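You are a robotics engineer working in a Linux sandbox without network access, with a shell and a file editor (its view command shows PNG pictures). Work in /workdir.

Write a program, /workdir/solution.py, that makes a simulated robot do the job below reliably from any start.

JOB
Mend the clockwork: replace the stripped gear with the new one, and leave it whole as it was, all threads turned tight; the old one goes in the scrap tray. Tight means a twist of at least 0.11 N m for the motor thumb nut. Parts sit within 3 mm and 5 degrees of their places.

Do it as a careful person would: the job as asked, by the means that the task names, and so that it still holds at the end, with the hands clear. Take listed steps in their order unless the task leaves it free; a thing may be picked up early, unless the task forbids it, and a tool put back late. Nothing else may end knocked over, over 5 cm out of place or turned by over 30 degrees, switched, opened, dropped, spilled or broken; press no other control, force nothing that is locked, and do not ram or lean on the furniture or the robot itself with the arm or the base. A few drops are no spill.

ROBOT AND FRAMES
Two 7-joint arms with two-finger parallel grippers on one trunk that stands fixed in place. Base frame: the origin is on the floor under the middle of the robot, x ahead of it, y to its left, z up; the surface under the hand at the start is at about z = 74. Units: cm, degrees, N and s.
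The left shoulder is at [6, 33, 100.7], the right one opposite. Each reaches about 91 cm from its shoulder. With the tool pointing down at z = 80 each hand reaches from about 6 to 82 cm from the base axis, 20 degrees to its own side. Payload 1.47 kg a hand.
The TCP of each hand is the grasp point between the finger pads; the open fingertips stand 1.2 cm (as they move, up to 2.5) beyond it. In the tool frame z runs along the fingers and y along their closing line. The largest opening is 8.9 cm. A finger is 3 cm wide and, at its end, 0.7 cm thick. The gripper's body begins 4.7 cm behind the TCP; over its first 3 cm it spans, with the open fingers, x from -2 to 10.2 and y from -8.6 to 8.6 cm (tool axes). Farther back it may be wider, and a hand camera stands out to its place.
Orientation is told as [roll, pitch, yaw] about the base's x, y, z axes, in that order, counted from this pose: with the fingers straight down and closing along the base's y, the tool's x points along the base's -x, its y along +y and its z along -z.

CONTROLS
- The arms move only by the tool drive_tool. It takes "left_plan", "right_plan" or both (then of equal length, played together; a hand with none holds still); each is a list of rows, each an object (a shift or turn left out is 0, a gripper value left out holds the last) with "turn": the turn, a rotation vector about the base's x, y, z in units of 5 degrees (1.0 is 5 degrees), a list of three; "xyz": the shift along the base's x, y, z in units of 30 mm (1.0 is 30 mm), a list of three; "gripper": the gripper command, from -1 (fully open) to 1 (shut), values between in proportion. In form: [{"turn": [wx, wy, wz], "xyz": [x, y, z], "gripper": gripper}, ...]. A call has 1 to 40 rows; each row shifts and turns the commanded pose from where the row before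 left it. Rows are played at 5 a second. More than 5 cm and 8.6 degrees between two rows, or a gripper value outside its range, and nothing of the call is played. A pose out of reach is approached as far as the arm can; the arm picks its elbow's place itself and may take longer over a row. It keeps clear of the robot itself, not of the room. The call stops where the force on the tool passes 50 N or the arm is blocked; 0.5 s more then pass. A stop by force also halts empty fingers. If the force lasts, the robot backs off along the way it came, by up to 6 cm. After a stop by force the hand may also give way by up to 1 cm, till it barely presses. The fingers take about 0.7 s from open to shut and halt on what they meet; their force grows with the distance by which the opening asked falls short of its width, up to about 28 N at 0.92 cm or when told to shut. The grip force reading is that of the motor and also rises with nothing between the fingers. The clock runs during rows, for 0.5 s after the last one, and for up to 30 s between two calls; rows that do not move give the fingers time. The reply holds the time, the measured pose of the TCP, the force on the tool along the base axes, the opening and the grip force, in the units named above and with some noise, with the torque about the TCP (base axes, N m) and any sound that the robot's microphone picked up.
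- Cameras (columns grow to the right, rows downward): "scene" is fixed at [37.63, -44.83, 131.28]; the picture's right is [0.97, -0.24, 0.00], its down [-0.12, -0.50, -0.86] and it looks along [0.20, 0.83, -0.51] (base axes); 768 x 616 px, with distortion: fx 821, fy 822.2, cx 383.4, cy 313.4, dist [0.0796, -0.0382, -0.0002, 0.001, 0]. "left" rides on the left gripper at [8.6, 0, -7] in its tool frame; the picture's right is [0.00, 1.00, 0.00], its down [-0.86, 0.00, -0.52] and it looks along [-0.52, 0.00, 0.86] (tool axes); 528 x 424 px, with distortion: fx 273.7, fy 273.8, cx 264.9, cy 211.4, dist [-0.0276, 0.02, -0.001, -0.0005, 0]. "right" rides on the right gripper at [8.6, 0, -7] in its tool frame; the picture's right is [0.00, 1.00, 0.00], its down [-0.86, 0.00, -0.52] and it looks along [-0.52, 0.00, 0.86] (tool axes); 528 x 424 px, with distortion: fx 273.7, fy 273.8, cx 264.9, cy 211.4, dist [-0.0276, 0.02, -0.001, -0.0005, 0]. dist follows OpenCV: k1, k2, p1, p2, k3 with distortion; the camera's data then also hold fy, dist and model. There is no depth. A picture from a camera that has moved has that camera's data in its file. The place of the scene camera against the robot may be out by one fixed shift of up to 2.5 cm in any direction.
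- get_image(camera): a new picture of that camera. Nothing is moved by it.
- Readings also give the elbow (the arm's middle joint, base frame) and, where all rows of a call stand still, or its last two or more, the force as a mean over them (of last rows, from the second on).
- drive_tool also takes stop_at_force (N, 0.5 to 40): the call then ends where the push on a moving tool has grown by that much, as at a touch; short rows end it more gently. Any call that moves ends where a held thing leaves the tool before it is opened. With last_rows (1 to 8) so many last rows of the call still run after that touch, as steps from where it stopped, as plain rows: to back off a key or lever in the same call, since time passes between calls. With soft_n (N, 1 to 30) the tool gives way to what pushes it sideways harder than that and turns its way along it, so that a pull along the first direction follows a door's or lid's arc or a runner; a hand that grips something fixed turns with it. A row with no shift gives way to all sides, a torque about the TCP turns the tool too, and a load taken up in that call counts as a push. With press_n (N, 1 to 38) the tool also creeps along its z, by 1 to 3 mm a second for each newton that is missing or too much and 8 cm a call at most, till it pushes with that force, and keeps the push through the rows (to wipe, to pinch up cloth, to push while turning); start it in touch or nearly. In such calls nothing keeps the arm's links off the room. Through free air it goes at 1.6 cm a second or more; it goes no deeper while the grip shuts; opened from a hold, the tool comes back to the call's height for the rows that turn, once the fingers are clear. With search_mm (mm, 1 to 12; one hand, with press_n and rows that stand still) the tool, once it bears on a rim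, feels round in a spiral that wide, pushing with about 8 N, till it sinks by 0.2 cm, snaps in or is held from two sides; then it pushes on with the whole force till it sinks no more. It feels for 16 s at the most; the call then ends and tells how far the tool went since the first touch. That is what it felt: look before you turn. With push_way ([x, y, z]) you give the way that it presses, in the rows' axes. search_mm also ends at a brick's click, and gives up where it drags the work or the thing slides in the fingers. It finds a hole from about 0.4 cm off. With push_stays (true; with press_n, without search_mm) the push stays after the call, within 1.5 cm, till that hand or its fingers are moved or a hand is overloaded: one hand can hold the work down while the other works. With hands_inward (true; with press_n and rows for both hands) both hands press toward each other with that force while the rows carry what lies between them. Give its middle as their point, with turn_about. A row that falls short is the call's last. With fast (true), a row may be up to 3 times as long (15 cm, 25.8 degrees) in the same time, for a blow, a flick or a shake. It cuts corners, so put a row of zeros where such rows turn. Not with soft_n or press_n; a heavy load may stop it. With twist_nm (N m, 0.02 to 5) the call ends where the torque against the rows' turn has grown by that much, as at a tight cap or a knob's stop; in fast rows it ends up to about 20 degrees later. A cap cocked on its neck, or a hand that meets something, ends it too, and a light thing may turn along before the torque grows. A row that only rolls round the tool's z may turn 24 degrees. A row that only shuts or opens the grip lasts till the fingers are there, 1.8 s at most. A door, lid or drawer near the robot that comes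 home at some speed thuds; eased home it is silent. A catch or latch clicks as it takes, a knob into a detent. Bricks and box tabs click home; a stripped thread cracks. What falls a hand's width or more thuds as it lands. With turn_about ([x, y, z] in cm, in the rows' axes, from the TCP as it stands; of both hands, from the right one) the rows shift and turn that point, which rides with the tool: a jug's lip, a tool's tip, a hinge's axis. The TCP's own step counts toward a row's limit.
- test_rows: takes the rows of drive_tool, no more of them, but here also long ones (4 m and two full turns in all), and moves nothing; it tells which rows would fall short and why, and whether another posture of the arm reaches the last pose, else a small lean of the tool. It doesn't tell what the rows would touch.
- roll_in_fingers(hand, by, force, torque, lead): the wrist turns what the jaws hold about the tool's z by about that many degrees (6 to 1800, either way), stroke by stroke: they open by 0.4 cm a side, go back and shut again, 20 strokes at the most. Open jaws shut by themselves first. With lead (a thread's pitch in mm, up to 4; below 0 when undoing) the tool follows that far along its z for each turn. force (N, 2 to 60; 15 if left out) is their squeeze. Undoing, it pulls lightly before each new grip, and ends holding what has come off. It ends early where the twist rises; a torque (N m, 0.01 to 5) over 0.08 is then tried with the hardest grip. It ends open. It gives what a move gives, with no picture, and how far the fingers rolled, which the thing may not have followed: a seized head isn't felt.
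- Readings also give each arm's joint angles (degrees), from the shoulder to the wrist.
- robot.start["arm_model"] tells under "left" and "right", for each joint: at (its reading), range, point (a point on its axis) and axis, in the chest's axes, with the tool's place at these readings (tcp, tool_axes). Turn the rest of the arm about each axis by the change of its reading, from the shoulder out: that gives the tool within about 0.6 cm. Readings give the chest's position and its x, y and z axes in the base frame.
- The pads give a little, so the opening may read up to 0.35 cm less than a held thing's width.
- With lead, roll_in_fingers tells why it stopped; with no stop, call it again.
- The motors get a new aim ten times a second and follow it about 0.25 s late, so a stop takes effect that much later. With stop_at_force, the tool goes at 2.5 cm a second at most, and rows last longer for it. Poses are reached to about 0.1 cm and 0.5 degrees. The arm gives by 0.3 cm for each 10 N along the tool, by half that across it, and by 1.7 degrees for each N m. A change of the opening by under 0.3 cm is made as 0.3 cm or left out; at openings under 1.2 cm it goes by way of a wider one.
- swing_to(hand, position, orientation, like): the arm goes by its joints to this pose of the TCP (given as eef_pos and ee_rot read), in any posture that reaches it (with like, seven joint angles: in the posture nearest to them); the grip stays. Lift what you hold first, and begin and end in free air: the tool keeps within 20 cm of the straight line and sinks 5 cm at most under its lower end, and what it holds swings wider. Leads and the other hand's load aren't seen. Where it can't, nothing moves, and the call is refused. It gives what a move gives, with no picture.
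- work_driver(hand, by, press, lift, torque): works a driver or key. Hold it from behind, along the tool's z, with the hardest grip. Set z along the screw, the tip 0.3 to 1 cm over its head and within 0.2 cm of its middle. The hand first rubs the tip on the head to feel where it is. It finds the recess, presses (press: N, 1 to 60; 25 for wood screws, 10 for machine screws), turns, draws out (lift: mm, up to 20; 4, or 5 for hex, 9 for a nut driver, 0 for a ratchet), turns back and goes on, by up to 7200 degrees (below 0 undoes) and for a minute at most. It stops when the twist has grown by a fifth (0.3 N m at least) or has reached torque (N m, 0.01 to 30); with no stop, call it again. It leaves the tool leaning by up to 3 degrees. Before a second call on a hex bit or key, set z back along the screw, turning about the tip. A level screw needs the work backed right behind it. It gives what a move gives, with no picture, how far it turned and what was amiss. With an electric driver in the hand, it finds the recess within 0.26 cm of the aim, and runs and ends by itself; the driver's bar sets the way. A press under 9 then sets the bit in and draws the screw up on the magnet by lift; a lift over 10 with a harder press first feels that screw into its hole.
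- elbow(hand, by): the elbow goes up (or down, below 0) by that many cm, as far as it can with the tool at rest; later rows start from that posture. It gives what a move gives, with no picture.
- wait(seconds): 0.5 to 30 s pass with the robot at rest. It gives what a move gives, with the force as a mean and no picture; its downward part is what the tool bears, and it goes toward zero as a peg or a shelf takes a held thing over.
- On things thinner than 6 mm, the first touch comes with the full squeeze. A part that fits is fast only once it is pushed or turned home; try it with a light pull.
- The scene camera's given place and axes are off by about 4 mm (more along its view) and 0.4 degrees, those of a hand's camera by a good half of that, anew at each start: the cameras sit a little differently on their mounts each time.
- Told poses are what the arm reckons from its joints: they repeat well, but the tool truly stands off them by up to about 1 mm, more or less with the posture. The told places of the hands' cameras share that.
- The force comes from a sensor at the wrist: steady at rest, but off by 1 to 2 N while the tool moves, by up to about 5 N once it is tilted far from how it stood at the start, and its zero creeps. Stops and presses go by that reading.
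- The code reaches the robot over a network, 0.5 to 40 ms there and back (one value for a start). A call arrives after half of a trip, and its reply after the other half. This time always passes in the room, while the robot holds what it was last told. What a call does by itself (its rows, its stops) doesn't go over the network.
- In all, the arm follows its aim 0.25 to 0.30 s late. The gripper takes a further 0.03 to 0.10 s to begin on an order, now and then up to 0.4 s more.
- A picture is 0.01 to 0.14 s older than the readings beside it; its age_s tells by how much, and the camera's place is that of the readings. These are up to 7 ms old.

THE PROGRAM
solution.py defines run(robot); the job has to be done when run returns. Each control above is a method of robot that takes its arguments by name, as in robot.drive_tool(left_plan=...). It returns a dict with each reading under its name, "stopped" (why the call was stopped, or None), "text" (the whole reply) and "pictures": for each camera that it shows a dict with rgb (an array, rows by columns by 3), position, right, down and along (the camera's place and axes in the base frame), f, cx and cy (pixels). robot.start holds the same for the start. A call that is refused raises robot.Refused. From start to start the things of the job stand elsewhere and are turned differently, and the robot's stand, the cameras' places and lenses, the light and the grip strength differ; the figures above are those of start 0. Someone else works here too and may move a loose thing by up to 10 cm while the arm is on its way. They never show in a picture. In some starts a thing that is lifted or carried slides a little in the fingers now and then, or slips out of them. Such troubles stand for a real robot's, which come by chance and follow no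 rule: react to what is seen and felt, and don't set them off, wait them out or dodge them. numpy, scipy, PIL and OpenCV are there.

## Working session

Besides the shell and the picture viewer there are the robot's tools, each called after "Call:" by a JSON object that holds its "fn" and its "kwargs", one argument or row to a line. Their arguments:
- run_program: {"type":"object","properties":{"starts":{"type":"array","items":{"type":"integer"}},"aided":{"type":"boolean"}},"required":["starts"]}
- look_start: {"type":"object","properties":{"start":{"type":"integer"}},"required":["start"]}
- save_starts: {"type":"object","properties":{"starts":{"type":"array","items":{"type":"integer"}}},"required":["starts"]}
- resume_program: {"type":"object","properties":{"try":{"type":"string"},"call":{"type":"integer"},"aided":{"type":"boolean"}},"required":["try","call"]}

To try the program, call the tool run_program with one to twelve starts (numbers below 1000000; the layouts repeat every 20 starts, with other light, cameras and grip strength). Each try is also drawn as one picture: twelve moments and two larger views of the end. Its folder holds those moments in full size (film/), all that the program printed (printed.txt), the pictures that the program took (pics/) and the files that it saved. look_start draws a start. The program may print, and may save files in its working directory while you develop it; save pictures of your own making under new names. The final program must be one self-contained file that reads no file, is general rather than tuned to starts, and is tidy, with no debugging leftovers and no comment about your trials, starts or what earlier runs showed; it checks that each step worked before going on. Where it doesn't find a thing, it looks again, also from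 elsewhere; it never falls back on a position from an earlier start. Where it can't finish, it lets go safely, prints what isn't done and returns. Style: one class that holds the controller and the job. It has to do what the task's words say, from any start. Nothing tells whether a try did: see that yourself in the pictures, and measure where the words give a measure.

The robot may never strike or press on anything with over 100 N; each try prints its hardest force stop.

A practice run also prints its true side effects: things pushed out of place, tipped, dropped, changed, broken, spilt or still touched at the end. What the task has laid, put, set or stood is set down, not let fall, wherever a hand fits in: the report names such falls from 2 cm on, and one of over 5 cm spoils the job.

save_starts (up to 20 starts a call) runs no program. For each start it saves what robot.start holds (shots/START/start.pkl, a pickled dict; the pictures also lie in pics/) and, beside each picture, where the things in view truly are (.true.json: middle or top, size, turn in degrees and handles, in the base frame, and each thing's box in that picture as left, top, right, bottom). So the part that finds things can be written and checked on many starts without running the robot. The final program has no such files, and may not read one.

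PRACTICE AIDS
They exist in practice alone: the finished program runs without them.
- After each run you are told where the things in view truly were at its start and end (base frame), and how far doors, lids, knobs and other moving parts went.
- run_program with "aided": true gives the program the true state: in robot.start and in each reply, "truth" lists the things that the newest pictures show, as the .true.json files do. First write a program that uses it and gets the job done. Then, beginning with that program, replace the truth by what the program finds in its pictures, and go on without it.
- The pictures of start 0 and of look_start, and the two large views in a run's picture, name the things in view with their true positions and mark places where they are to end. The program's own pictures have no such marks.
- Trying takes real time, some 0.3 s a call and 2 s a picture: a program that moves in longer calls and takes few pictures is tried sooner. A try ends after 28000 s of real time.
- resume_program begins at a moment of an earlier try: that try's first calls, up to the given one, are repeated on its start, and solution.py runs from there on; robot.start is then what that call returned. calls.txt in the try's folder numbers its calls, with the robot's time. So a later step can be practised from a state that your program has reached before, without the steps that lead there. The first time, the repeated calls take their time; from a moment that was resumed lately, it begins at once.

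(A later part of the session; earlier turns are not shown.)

```bash
cd /workdir; cat > lib.py <<'EOF'
import numpy as np, cv2, pickle
from scipy.spatial.transform import Rotation as Rot
R0=np.diag([-1.,1.,-1.])
class B:
    def __init__(s,robot):
        s.r=robot; s.st=robot.start; s.n=0
    def pos(s,h): return np.array(s.st[h+'_eef_pos'],float)
    def rot(s,h): return Rot.from_euler('xyz',s.st[h+'_ee_rot'],degrees=True)
    def call(s,name,**k):
        o=getattr(s.r,name)(**k)
        if 'left_eef_pos' in o: s.st=o
        return o
    def rows(s,h,p,e=None,g=None,step=4.5,astep=8.):
        d=np.array(p,float)-s.pos(h)
        w=np.zeros(3) if e is None else (Rot.from_euler('xyz',e,degrees=True)*s.rot(h).inv()).as_rotvec(degrees=True)
        n=int(max(1,np.ceil(np.linalg.norm(d)/step),np.ceil(np.linalg.norm(w)/astep)))
        rows=[{'xyz':list(d/n/3),'turn':list(w/n/5)} for _ in range(n)]
        if g is not None:
            for r in rows: r['gripper']=g
        return rows
    def go(s,h,p,e=None,g=None,step=4.5,**k):
        rows=s.rows(h,p,e,g,step)
        o=s.call('drive_tool',**{h+'_plan':rows},**k)
        print('go',h,np.round(p,2),e,'->',o[h+'_eef_pos'],o[h+'_ee_rot'],o['stopped'],'F',o[h+'_ft_force'],'gap',o[h+'_finger_gap'],o['clock'])
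        return o
    def grip(s,h,g):
        o=s.call('drive_tool',**{h+'_plan':[{'gripper':g}]})
        print('grip',h,g,'->',o[h+'_eef_pos'],'F',o[h+'_ft_force'],'gap',o[h+'_finger_gap'],o[h+'_finger_force'])
        return o
    def pic(s,cam,name):
        o=s.r.get_image(camera=cam)
        p=o['pictures'][cam]
        cv2.imwrite(name+'.png',p['rgb'][...,::-1])
        pickle.dump(o,open(name+'.pkl','wb'))
        return o
    def truth(s,name):
        return [t for t in s.r.start['truth'] if t['name']==name]
EOF
cat > ex1.py <<'EOF'
def run(robot):
    b=B(robot)
    print(robot.start.get('truth'))
    o=b.go('right',[40,-25,105])
    print(o['text']); print(o.keys(), o['pictures'].keys())
    c=np.array([55.3,11.6,80.])
    b.go('left',[c[0]-8,c[1],100],[0,0,0]); o=b.pic('left','a0'); print(o['text'],o.keys())
    b.go('left',[c[0],c[1],88],[0,0,0]); b.pic('left','a1')
    b.go('left',[c[0]+3,c[1],85],[0,0,0]); b.pic('left','a2')
    b.go('left',[c[0],c[1]-6.2,84],[0,0,0]); b.pic('left','a3')
    b.go('left',[c[0]-2,c[1],88],[0,0,0])
    b.go('left',[c[0]-5,c[1],82],[0,-30,0]); b.pic('left','a4')
    b.go('left',[c[0]-7,c[1],79.5],[0,-42,0]); b.pic('left','a5')
    b.go('left',[c[0]-5,c[1],92],[0,-42,0]); b.pic('left','a6')
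    b.go('left',[c[0]+5,c[1]+12,94],[0,-35,0]); b.pic('left','a7')
    b.go('left',[c[0]+5,c[1]+0,94],[0,-35,0]); b.pic('left','a8')
    b.go('left',[61.5,32,90],[0,0,0])
    b.go('left',[61.5,32,79],[0,0,0]); b.pic('left','a9')
    b.go('left',[59.5,32,79],[0,-35,0]); b.pic('left','a10')
    b.go('left',[47,32,88],[0,0,0]); b.pic('left','a11')
    b.pic('scene','a12')
    print(robot.test_rows(left_plan=b.rows('left',[70.2,-1,75.5],[0,0,0]))['text'])
    print(robot.test_rows(right_plan=b.rows('right',[70.2,-1,75.5],[0,0,0]))['text'])
EOF
cat lib.py ex1.py > solution.py
```

```text
(no output)
```

Call:
{"fn": "run_program", "kwargs": {
  "starts": [1],
  "aided": true
}}

```text
start 1: the program ran to its end; ended at 25 s after 30 calls; force stops 0; side effects: none; picture: runs/002_start1/film.png
truly, at the start (base frame, cm): red spring barrel middle [59.1, 14.2, 77.5], turned -90.0 degrees; steel double gear middle [55.3, 14.2, 78.5], turned -90.0 degrees; new gear middle [61.5, 32.0, 75.1], turned -127.0 degrees; green governor middle [55.3, 8.3, 79.0], turned -90.0 degrees; yellow motor cover middle [55.3, 11.6, 79.6], turned -90.0 degrees; motor winder middle [59.1, 14.2, 80.5], turned -90.0 degrees; motor thumb nut middle [55.3, 17.8, 80.8], turned -90.0 degrees; motor thumb nut middle [55.3, 5.4, 80.8], turned -90.0 degrees; stripped gear middle [55.3, 11.2, 78.8], turned -90.0 degrees; scrap tray top [47.0, 32.4, 74.4], turned 106.0 degrees; scrap tray middle [47.0, 32.4, 75.1], turned 106.0 degrees; motor base middle [55.3, 11.6, 77.7], turned -90.0 degrees; green boiler middle [45.8, -17.7, 76.3], turned -90.0 degrees; boiler collar middle [53.3, -14.5, 74.4], turned -90.0 degrees; red buffer beam middle [37.8, -14.0, 74.5], turned -90.0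 degrees; red wheelset middle [62.3, -15.9, 76.6], turned -90.0 degrees
truly, at the end (base frame, cm): red spring barrel middle [59.1, 14.2, 77.5], turned -90.0 degrees; steel double gear middle [55.3, 14.2, 78.5], turned -90.0 degrees; new gear middle [61.5, 32.0, 75.1], turned -127.0 degrees; green governor middle [55.3, 8.3, 79.0], turned -90.0 degrees; yellow motor cover middle [55.3, 11.6, 79.6], turned -90.0 degrees; motor winder middle [59.1, 14.2, 80.5], turned -90.0 degrees; motor thumb nut middle [55.3, 17.8, 80.8], turned -90.0 degrees; motor thumb nut middle [55.3, 5.4, 80.8], turned -90.0 degrees; stripped gear middle [55.3, 11.2, 78.8], turned -90.0 degrees; scrap tray top [47.0, 32.4, 74.4], turned 106.0 degrees; scrap tray middle [47.0, 32.4, 75.1], turned 106.0 degrees; motor base middle [55.3, 11.6, 77.7], turned -90.0 degrees; steel whistle middle [37.8, -27.5, 75.2], turned -90.0 degrees; green boiler middle [45.8, -17.7, 76.3], turned -90.0 degrees; brass steam dome middle [45.8, -28.5, 75.0], turned -90.0 degrees; red buffer beam middle [37.8, -20.5, 74.5], turned -90.0 degrees
0.01, -0.02, 100.7]
chest axes: [[1.0, 0.0, 0.0001], [0.0, 1.0, 0.0], [-0.0001, 0.0, 1.0]]
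dict_keys(['stopped', 'text', 'clock', 'left_eef_pos', 'left_ee_rot', 'left_ft_force', 'left_ft_torque', 'left_finger_gap', 'left_finger_force', 'left_joint angles', 'left_elbow', 'right_eef_pos', 'right_ee_rot', 'right_ft_force', 'right_ft_torque', 'right_finger_gap', 'right_finger_force', 'right_joint angles', 'right_elbow', "right joints allow a turn about the tool's z of", 'chest position', 'chest axes', 'truth', 'pictures']) dict_keys([])
go left [ 47.3  11.6 100. ] [0, 0, 0] -> [47.32, 11.7, 100.08] [0.0, 0.0, 0.0] None F [0.1, -0.1, -0.4] gap 8.88 5.4
taken dict_keys(['stopped', 'text', 'taken', 'truth', 'pictures'])
go left [55.3 11.6 88. ] [0, 0, 0] -> [55.25, 11.56, 87.99] [0.0, 0.0, 0.0] None F [0.2, 0.0, -0.5] gap 8.88 7.6
go left [58.3 11.6 85. ] [0, 0, 0] -> [58.27, 11.58, 84.91] [0.1, 0.2, 0.0] None F [-0.2, 0.0, -0.5] gap 8.88 8.4
go left [55.3  5.4 84. ] [0, 0, 0] -> [55.3, 5.43, 84.11] [0.1, 0.0, 0.0] None F [0.1, -0.2, -0.6] gap 8.88 9.5
go left [53.3 11.6 88. ] [0, 0, 0] -> [53.32, 11.53, 87.98] [-0.1, -0.1, -0.1] None F [0.1, -0.1, -0.3] gap 8.88 11.3
go left [50.3 11.6 82. ] [0, -30, 0] -> [50.3, 11.62, 81.88] [-0.3, -30.1, 0.3] None F [-0.1, 0.4, 0.9] gap 8.88 12.7
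go left [48.3 11.6 79.5] [0, -42, 0] -> [48.31, 11.64, 79.54] [0.1, -41.8, -0.4] None F [0.3, 1.2, 2.1] gap 8.88 13.7
go left [50.3 11.6 92. ] [0, -42, 0] -> [50.27, 11.64, 92.0] [-0.1, -42.0, 0.3] None F [0.2, 1.3, 2.4] gap 8.88 14.9
go left [60.3 23.6 94. ] [0, -35, 0] -> [60.35, 23.53, 94.01] [-0.1, -35.1, 0.3] None F [0.2, 1.1, 1.9] gap 8.88 16.4
go left [60.3 11.6 94. ] [0, -35, 0] -> [60.29, 11.77, 94.02] [0.4, -35.4, -0.4] None F [0.3, 0.9, 1.8] gap 8.88 18.4
go left [61.5 32.  90. ] [0, 0, 0] -> [61.46, 31.88, 89.98] [-0.3, 0.4, 0.0] None F [0.4, -0.2, -1.1] gap 8.88 20.1
go left [61.5 32.  79. ] [0, 0, 0] -> [61.55, 31.93, 79.08] [0.2, 0.1, 0.2] None F [0.0, 0.0, -0.6] gap 8.88 22.0
go left [59.5 32.  79. ] [0, -35, 0] -> [59.41, 32.01, 78.96] [0.3, -35.5, -0.4] None F [0.4, 1.0, 1.5] gap 8.88 23.6
go left [47 32 88] [0, 0, 0] -> [47.05, 32.03, 88.08] [0.1, -0.1, 0.0] None F [0.3, -0.2, -0.5] gap 8.88 25.2
left hand would fall short: row 9, 10 (row 9: joint 7 at its end (1 is at the shoulder); short by 3.4 cm and 0.0 degrees; no clear posture reaches the last pose from here; it does with the tool turned by [0.0, -15.0, 0.0] degrees about the base axes)
every row is in reach
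```

```bash
cd /workdir; ls runs/002_start1 runs/002_start1/*/ | head -80; cat runs/002_start1/calls.txt | head -40; head -c 6000 runs/002_start1/printed.txt | tail -c 2500; cat > mont.py <<'EOF'
import sys,cv2,numpy as np
out,sc,nc=sys.argv[1],float(sys.argv[2]),int(sys.argv[3])
ims=[]
for f in sys.argv[4:]:
    im=cv2.imread(f)
    if ims==[]: h,w=int(im.shape[0]*sc),int(im.shape[1]*sc)
    im=cv2.resize(im,(w,h),interpolation=cv2.INTER_CUBIC if sc>1 else cv2.INTER_AREA)
    cv2.putText(im,f[-32:],(5,16),0,0.5,(0,255,0),1)
    ims.append(im)
while len(ims)%nc: ims.append(np.zeros_like(ims[0]))
cv2.imwrite(out,np.vstack([np.hstack(ims[i:i+nc]) for i in range(0,len(ims),nc)]))
EOF
cd runs/002_start1; python3 ../../mont.py ../../v/m1.png 1.8 2 a1.png a2.png a3.png a4.png;  python3 ../../mont.py ../../v/m2.png 1.8 2 a5.png a6.png a7.png a8.png; python3 ../../mont.py ../../v/m3.png 1.8 2 a9.png a10.png a11.png a0.png
```

```text
runs/002_start1:
a0.pkl
a0.png
a1.pkl
a1.png
a10.pkl
a10.png
a11.pkl
a11.png
a12.pkl
a12.png
a2.pkl
a2.png
a3.pkl
a3.png
a4.pkl
a4.png
a5.pkl
a5.png
a6.pkl
a6.png
a7.pkl
a7.png
a8.pkl
a8.png
a9.pkl
a9.png
calls.txt
film
film.png
pics
printed.txt
solution.py

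runs/002_start1/film/:
00_0s.png
01_5s.png
02_5s.png
03_11s.png
04_11s.png
05_16s.png
06_16s.png
07_22s.png
08_22s.png
09_25s.png
10_25s.png
11_25s.png

runs/002_start1/pics/:
000_left.json
000_left.png
000_right.json
000_right.png
000_scene.json
000_scene.png
004_left.json
004_left.png
006_left.json
006_left.png
008_left.json
008_left.png
010_left.json
010_left.png
014_left.json
014_left.png
016_left.json
016_left.png
018_left.json
018_left.png
021_left.json
021_left.png
023_left.json
023_left.png
027_left.json
027_left.png
029_left.json
029_left.png
031_left.json
031_left.png
032_scene.json
1 2.6 s drive_tool
2 5.4 s drive_tool
3 5.4 s get_image
4 7.6 s drive_tool
5 7.6 s get_image
6 8.4 s drive_tool
7 8.4 s get_image
8 9.5 s drive_tool
9 9.5 s get_image
10 11.3 s drive_tool
11 12.7 s drive_tool
12 12.7 s get_image
13 13.7 s drive_tool
14 13.7 s get_image
15 14.9 s drive_tool
16 14.9 s get_image
17 16.4 s drive_tool
18 16.5 s get_image
19 18.4 s drive_tool
20 18.5 s get_image
21 20.1 s drive_tool
22 22.0 s drive_tool
23 22.0 s get_image
24 23.6 s drive_tool
25 23.6 s get_image
26 25.2 s drive_tool
27 25.2 s get_image
28 25.3 s get_image
29 25.3 s test_rows
30 25.4 s test_rows
0.01, -0.02, 100.7]
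chest axes: [[1.0, 0.0, 0.0001], [0.0, 1.0, 0.0], [-0.0001, 0.0, 1.0]]
dict_keys(['stopped', 'text', 'clock', 'left_eef_pos', 'left_ee_rot', 'left_ft_force', 'left_ft_torque', 'left_finger_gap', 'left_finger_force', 'left_joint angles', 'left_elbow', 'right_eef_pos', 'right_ee_rot', 'right_ft_force', 'right_ft_torque', 'right_finger_gap', 'right_finger_force', 'right_joint angles', 'right_elbow', "right joints allow a turn about the tool's z of", 'chest position', 'chest axes', 'truth', 'pictures']) dict_keys([])
go left [ 47.3  11.6 100. ] [0, 0, 0] -> [47.32, 11.7, 100.08] [0.0, 0.0, 0.0] None F [0.1, -0.1, -0.4] gap 8.88 5.4
taken dict_keys(['stopped', 'text', 'taken', 'truth', 'pictures'])
go left [55.3 11.6 88. ] [0, 0, 0] -> [55.25, 11.56, 87.99] [0.0, 0.0, 0.0] None F [0.2, 0.0, -0.5] gap 8.88 7.6
go left [58.3 11.6 85. ] [0, 0, 0] -> [58.27, 11.58, 84.91] [0.1, 0.2, 0.0] None F [-0.2, 0.0, -0.5] gap 8.88 8.4
go left [55.3  5.4 84. ] [0, 0, 0] -> [55.3, 5.43, 84.11] [0.1, 0.0, 0.0] None F [0.1, -0.2, -0.6] gap 8.88 9.5
go left [53.3 11.6 88. ] [0, 0, 0] -> [53.32, 11.53, 87.98] [-0.1, -0.1, -0.1] None F [0.1, -0.1, -0.3] gap 8.88 11.3
go left [50.3 11.6 82. ] [0, -30, 0] -> [50.3, 11.62, 81.88] [-0.3, -30.1, 0.3] None F [-0.1, 0.4, 0.9] gap 8.88 12.7
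go left [48.3 11.6 79.5] [0, -42, 0] -> [48.31, 11.64, 79.54] [0.1, -41.8, -0.4] None F [0.3, 1.2, 2.1] gap 8.88 13.7
go left [50.3 11.6 92. ] [0, -42, 0] -> [50.27, 11.64, 92.0] [-0.1, -42.0, 0.3] None F [0.2, 1.3, 2.4] gap 8.88 14.9
go left [60.3 23.6 94. ] [0, -35, 0] -> [60.35, 23.53, 94.01] [-0.1, -35.1, 0.3] None F [0.2, 1.1, 1.9] gap 8.88 16.4
go left [60.3 11.6 94. ] [0, -35, 0] -> [60.29, 11.77, 94.02] [0.4, -35.4, -0.4] None F [0.3, 0.9, 1.8] gap 8.88 18.4
go left [61.5 32.  90. ] [0, 0, 0] -> [61.46, 31.88, 89.98] [-0.3, 0.4, 0.0] None F [0.4, -0.2, -1.1] gap 8.88 20.1
go left [61.5 32.  79. ] [0, 0, 0] -> [61.55, 31.93, 79.08] [0.2, 0.1, 0.2] None F [0.0, 0.0, -0.6] gap 8.88 22.0
go left [59.5 32.  79. ] [0, -35, 0] -> [59.41, 32.01, 78.96] [0.3, -35.5, -0.4] None F [0.4, 1.0, 1.5] gap 8.88 23.6
go left [47 32 88] [0, 0, 0] -> [47.05, 32.03, 88.08] [0.1, -0.1, 0.0] None F [0.3, -0.2, -0.5] gap 8.88 25.2
left hand would fall short: row 9, 10 (row 9: joint 7 at its end (1 is at the shoulder); short by 3.4 cm and 0.0 degrees; no clear posture reaches the last pose from here; it does with the tool turned by [0.0, -15.0, 0.0] degrees about the base axes)
every row is in reach
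```

View /workdir/v/m1.png

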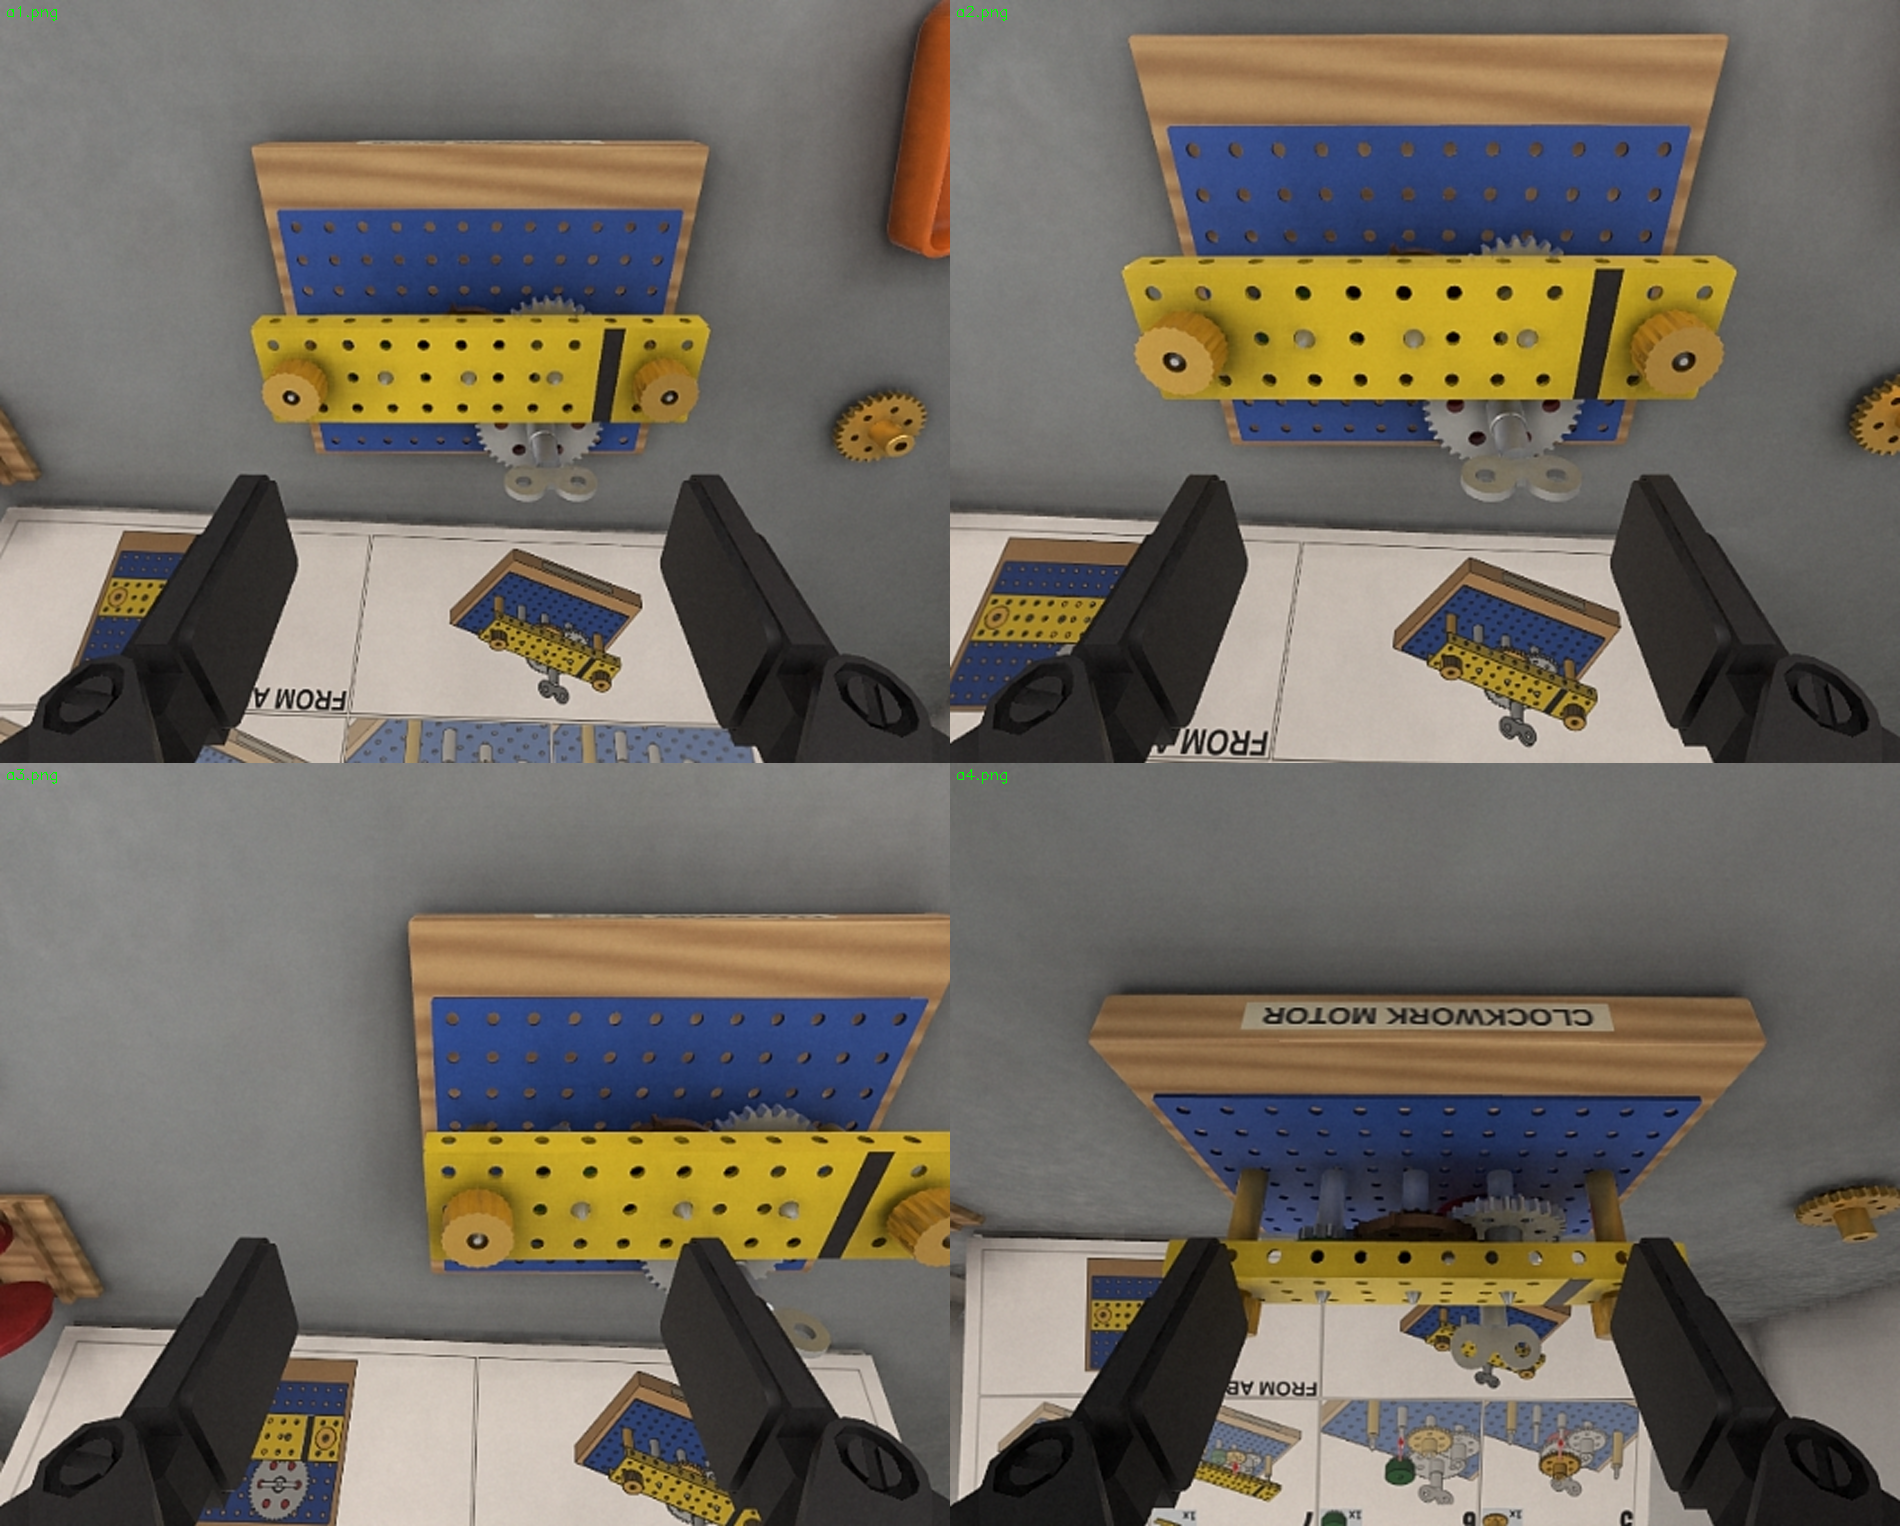

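View /workdir/v/m2.png

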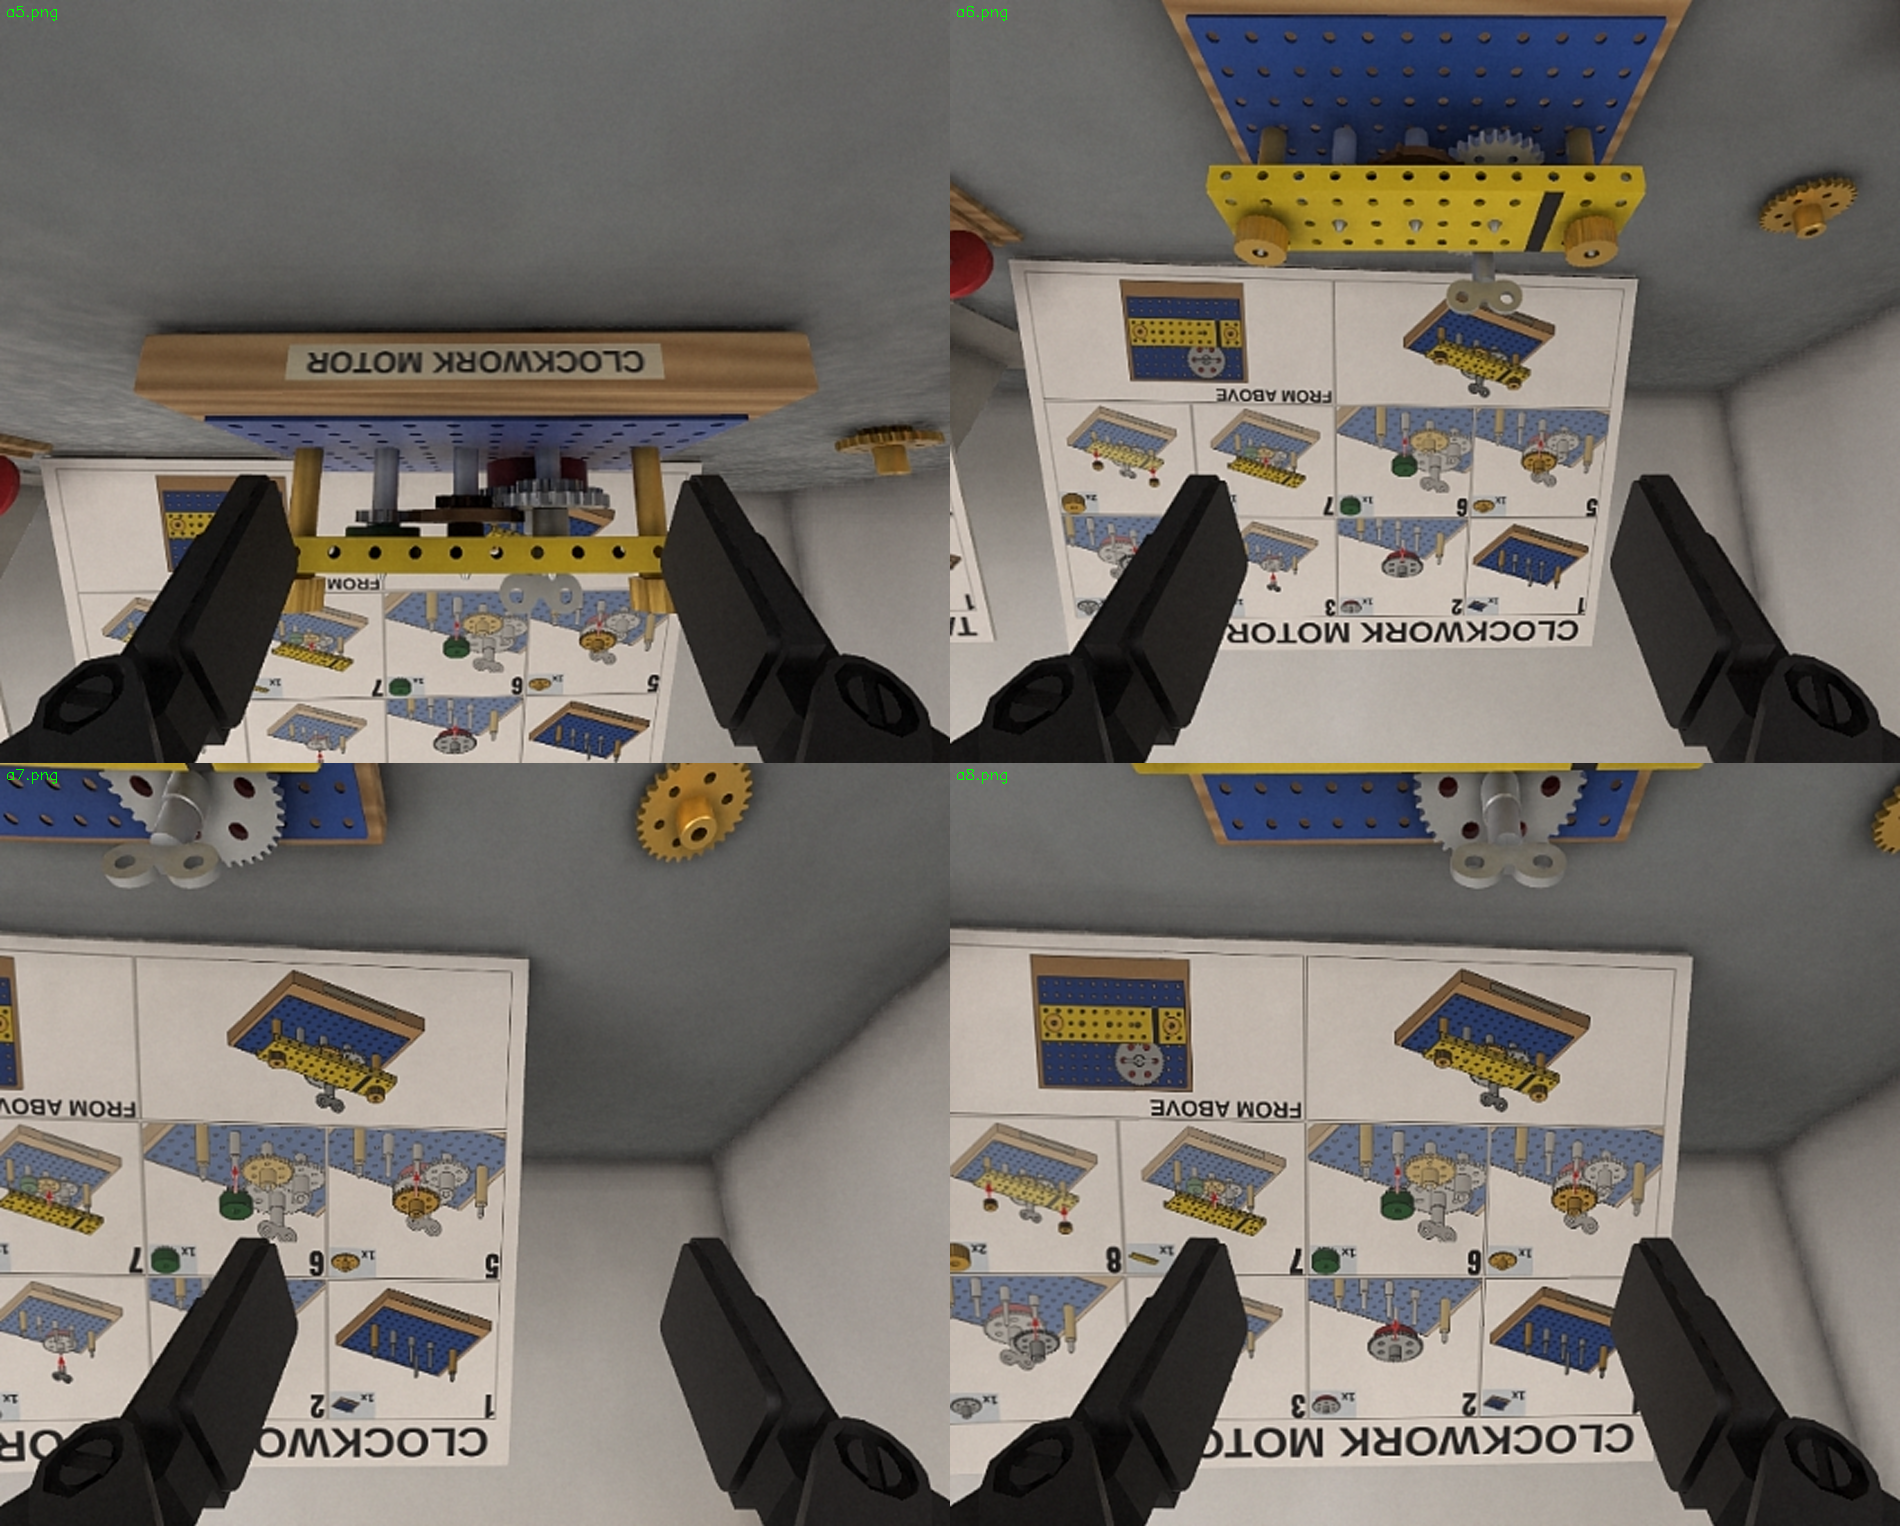

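View /workdir/v/m3.png

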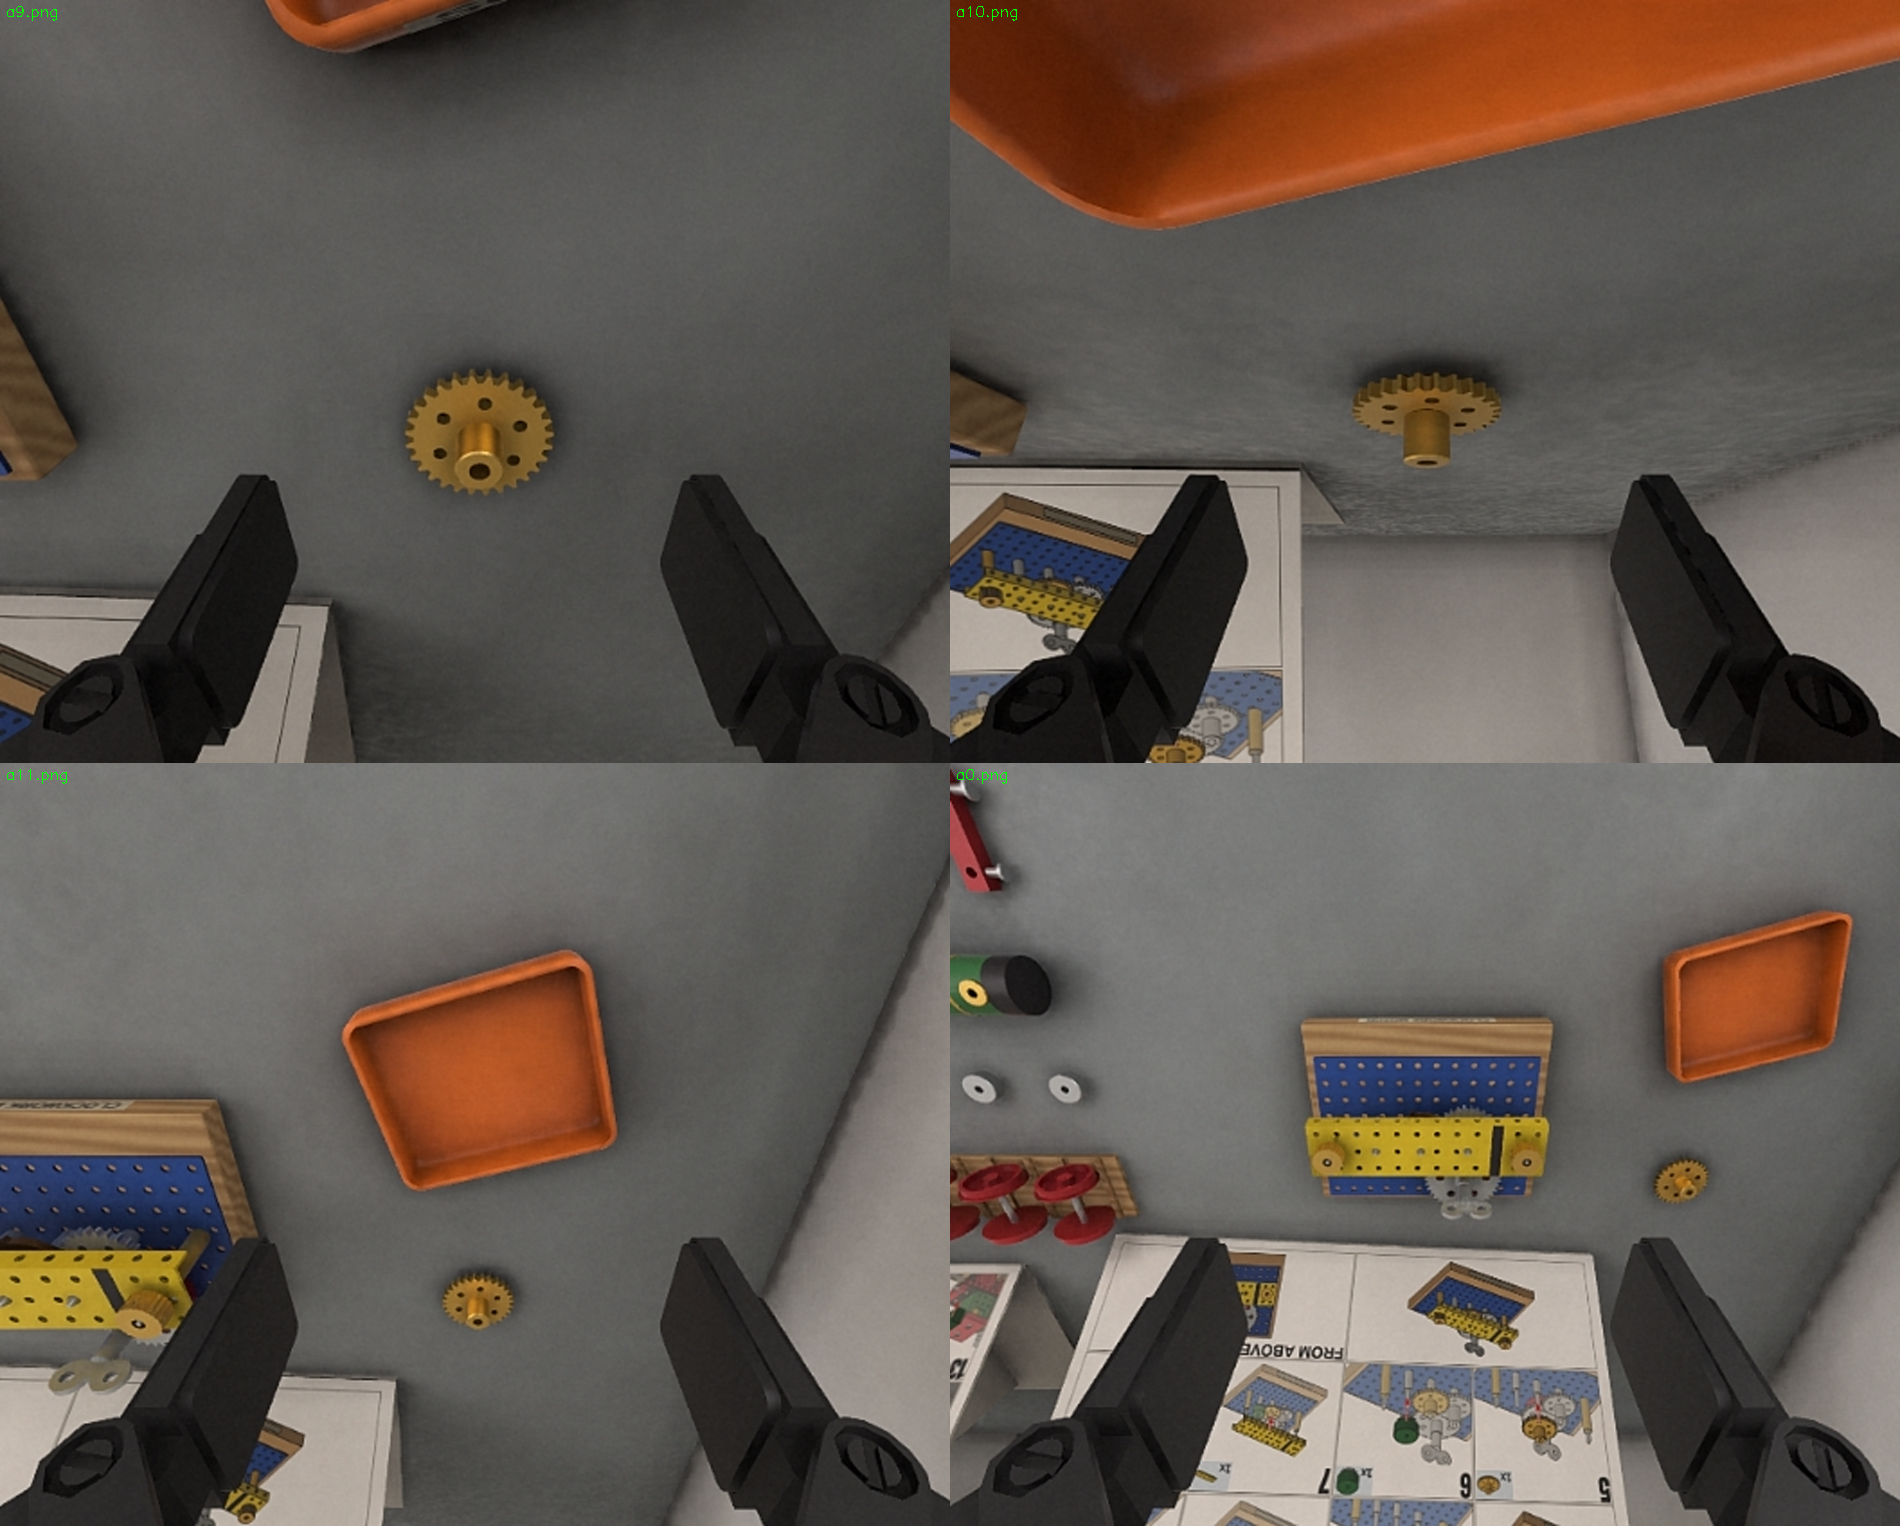

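```bash
cd /workdir/runs/002_start1; python3 -c "
import pickle,cv2
o=pickle.load(open('a5.pkl','rb'))
for t in o['truth']: print(t)
print({k:v for k,v in o['pictures']['left'].items() if k!='rgb'}, o['taken'])
a=cv2.imread('a5.png')[230:350,150:390]
b=cv2.imread('a4.png')[210:330,140:380]
import numpy as np
cv2.imwrite('../../v/z.png',cv2.resize(np.vstack([a,b]),None,fx=6,fy=6,interpolation=cv2.INTER_CUBIC))
"; grep -n "allow" printed.txt | head -3
```

```text
{'name': 'red spring barrel', 'centre': [59.1, 14.2, 77.5], 'size': [5.3, 5.3, 3.0], 'yaw': -90.0, 'tilt': 0, 'foot_top_z': [76.0, 79.0]}
{'name': 'steel double gear', 'centre': [55.3, 14.2, 78.5], 'size': [3.9, 3.9, 2.7], 'yaw': -90.0, 'tilt': 0, 'foot_top_z': [77.2, 79.9]}
{'name': 'new gear', 'centre': [61.5, 32.0, 75.1], 'size': [3.9, 3.9, 2.2], 'yaw': -127.0, 'tilt': 0, 'foot_top_z': [74.0, 76.2]}
{'name': 'green governor', 'centre': [55.3, 8.3, 79.0], 'size': [2.6, 2.6, 1.7], 'yaw': -90.0, 'tilt': 0, 'foot_top_z': [78.2, 79.9]}
{'name': 'yellow motor cover', 'centre': [55.3, 11.6, 79.6], 'size': [15.2, 3.8, 1.1], 'yaw': -90.0, 'tilt': 0, 'foot_top_z': [79.1, 80.1]}
{'name': 'motor winder', 'centre': [59.1, 14.2, 80.5], 'size': [3.4, 1.0, 3.1], 'yaw': -90.0, 'tilt': 0, 'foot_top_z': [79.0, 82.1]}
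{'name': 'motor thumb nut', 'centre': [55.3, 17.8, 80.8], 'size': [1.9, 1.9, 1.3], 'yaw': -90.0, 'tilt': 0, 'foot_top_z': [80.1, 81.4]}
{'name': 'motor thumb nut', 'centre': [55.3, 5.4, 80.8], 'size': [1.9, 1.9, 1.3], 'yaw': -90.0, 'tilt': 0, 'foot_top_z': [80.1, 81.4]}
{'name': 'stripped gear', 'centre': [55.3, 11.2, 78.8], 'size': [3.9, 3.9, 2.2], 'yaw': -90.0, 'tilt': 0, 'foot_top_z': [77.7, 79.9]}
{'name': 'scrap tray', 'top': [47.0, 32.4, 74.4], 'size': [9.4, 7.9], 'yaw': 106.0}
{'name': 'motor base', 'centre': [55.3, 11.6, 77.7], 'size': [16.4, 14.0, 7.4], 'yaw': -90.0, 'tilt': 0, 'foot_top_z': [74.0, 81.4]}
{'name': 'scrap tray', 'centre': [47.0, 32.4, 75.1], 'size': [10.0, 8.5, 2.2], 'yaw': 106.0, 'tilt': 0, 'foot_top_z': [74.0, 76.2]}
{'name': 'boiler collar', 'centre': [53.3, -14.5, 74.4], 'size': [2.2, 2.2, 0.9], 'yaw': -90.0, 'tilt': 0, 'foot_top_z': [74.0, 74.9]}
{'name': 'red buffer beam', 'centre': [37.8, -14.0, 74.5], 'size': [2.2, 5.7, 1.0], 'yaw': -90.0, 'tilt': 0, 'foot_top_z': [74.0, 75.0]}
{'name': 'clockwork leaflet', 'centre': [78.1, 4.8, 87.3], 'size': [42.0, 19.3, 26.5], 'yaw': -93.0, 'tilt': 0, 'foot_top_z': [74.0, 100.5]}
{'name': 'green boiler', 'centre': [45.8, -17.7, 76.3], 'size': [9.4, 3.6, 4.6], 'yaw': -90.0, 'tilt': 0, 'foot_top_z': [74.0, 78.6]}
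{'position': array([37.19, 11.65, 79.06]), 'right': array([4.8e-03, 1.0e+00, 5.0e-04]), 'down': array([ 0.2944, -0.0019,  0.9557]), 'along': array([ 0.9557, -0.0045, -0.2944]), 'f': 273.7, 'cx': 264.9, 'cy': 211.4, 'fy': 273.8, 'dist': array([-0.0276,  0.02  , -0.001 , -0.0005,  0.    ]), 'model': 'radial', 'age_s': 0.035} 
20:right joints allow a turn about the tool's z of: [360.0, -10.0]
23:dict_keys(['stopped', 'text', 'clock', 'left_eef_pos', 'left_ee_rot', 'left_ft_force', 'left_ft_torque', 'left_finger_gap', 'left_finger_force', 'left_joint angles', 'left_elbow', 'right_eef_pos', 'right_ee_rot', 'right_ft_force', 'right_ft_torque', 'right_finger_gap', 'right_finger_force', 'right_joint angles', 'right_elbow', "right joints allow a turn about the tool's z of", 'chest position', 'chest axes', 'truth', 'pictures']) dict_keys([])
```

View /workdir/v/z.png

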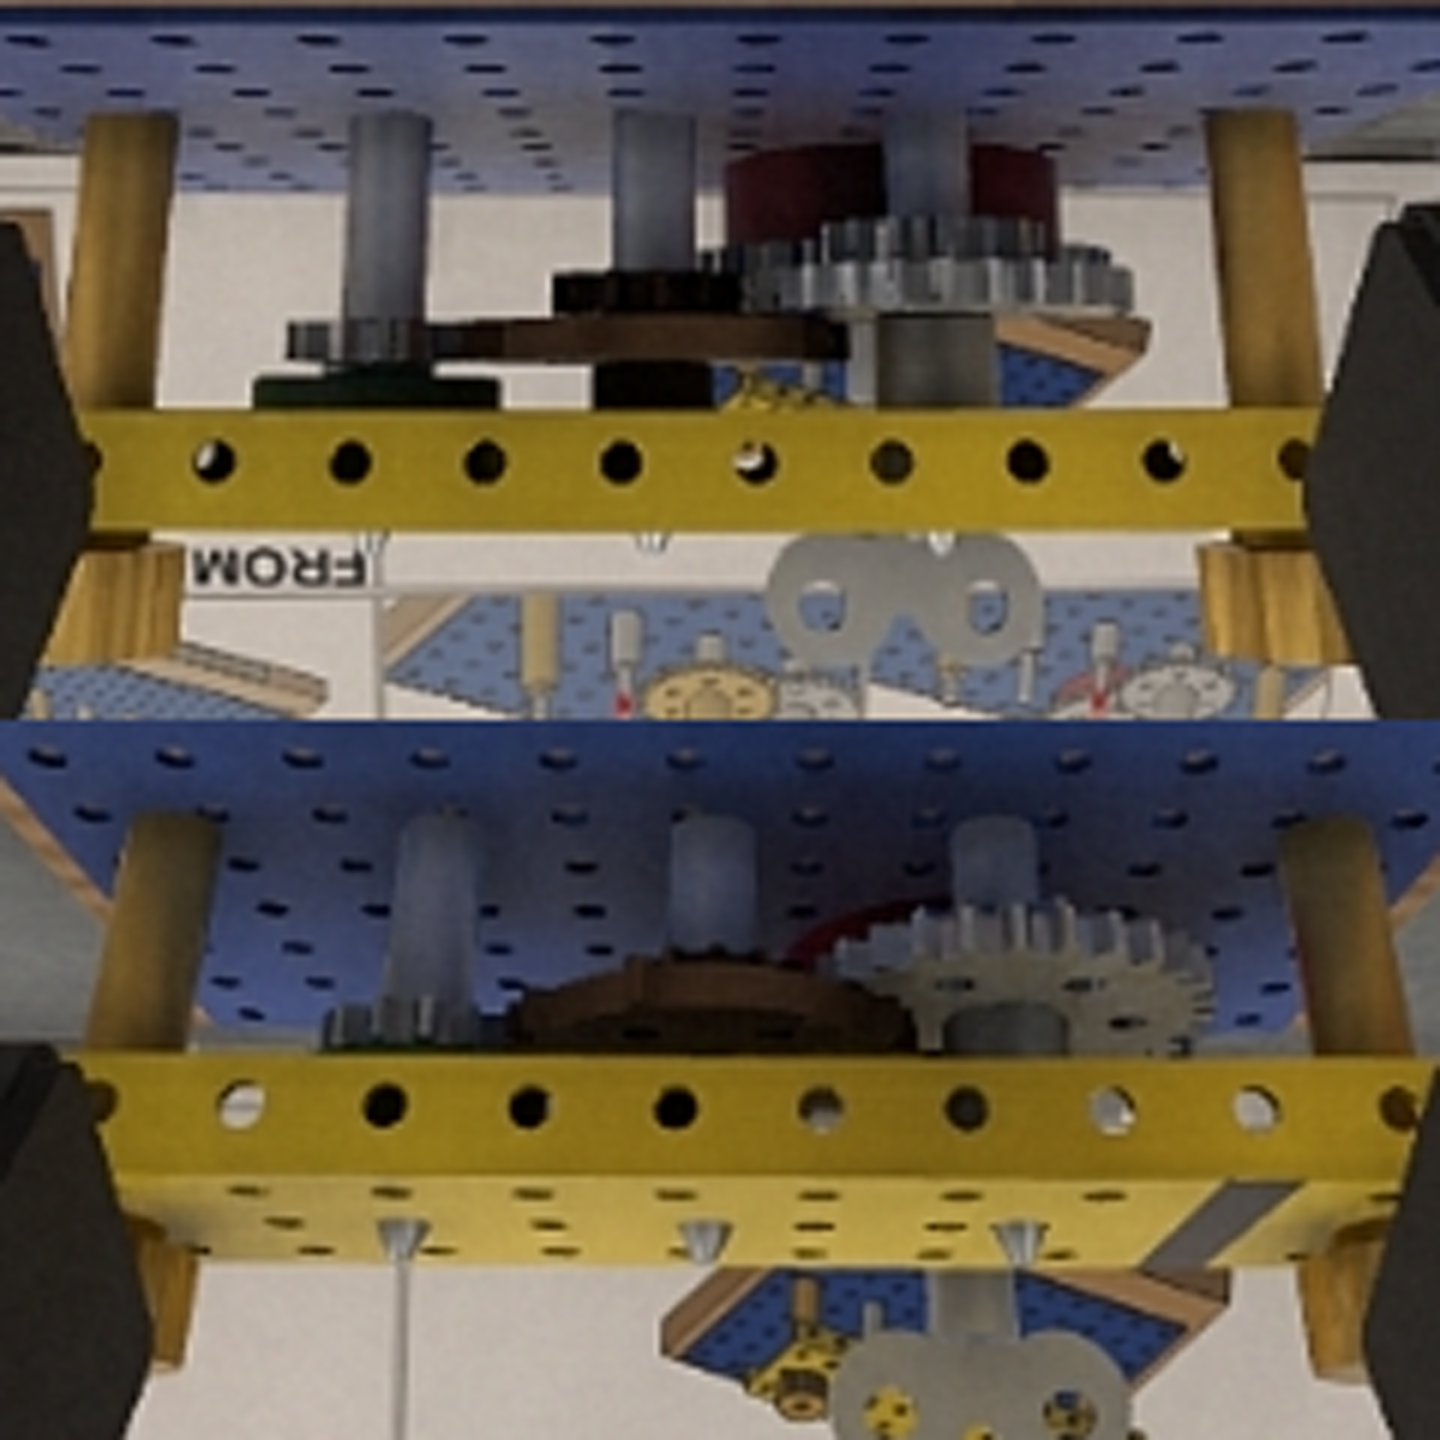

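```bash
cd /workdir; cat > ex2.py <<'EOF'
def tr(o,names):
    for t in o.get('truth',[]):
        if t['name'] in names: print('   T',t['name'],t.get('centre'),t['yaw'],t.get('tilt'),t.get('foot_top_z'))
def run(robot):
    b=B(robot)
    o=b.go('right',[40,-25,105])
    b.go('left',[40,15,95],[0,0,-90])
    b.go('left',[40,15,78],[0,0,-90])
    for gap in (8.9,6,4.5,3.8,2.6,1.9,1.15,0):
        g=1-2*gap/8.9
        b.grip('left',g)
        b.pic('left','f%02d'%(gap*10))
        o=b.go('left',[40,15,74.5],None,step=0.15,stop_at_force=3)
        o=b.call('wait',seconds=0.5); print(gap,'touch',o['left_eef_pos'],o['left_ft_force'],o['left_finger_gap'])
        b.go('left',[40,15,77.5],[0,0,-90])
    b.grip('left',1-2*3.5/8.9)
    b.go('left',[40,15,88],[0,0,-90])
    b.go('left',[55.3,5.4,88],[0,0,-90]); b.pic('left','b0')
    o=b.go('left',[55.3,5.4,85],[0,0,-90]); b.pic('left','b1')
    print(o['text'])
EOF
cat lib.py ex2.py > solution.py
```

```text
(no output)
```

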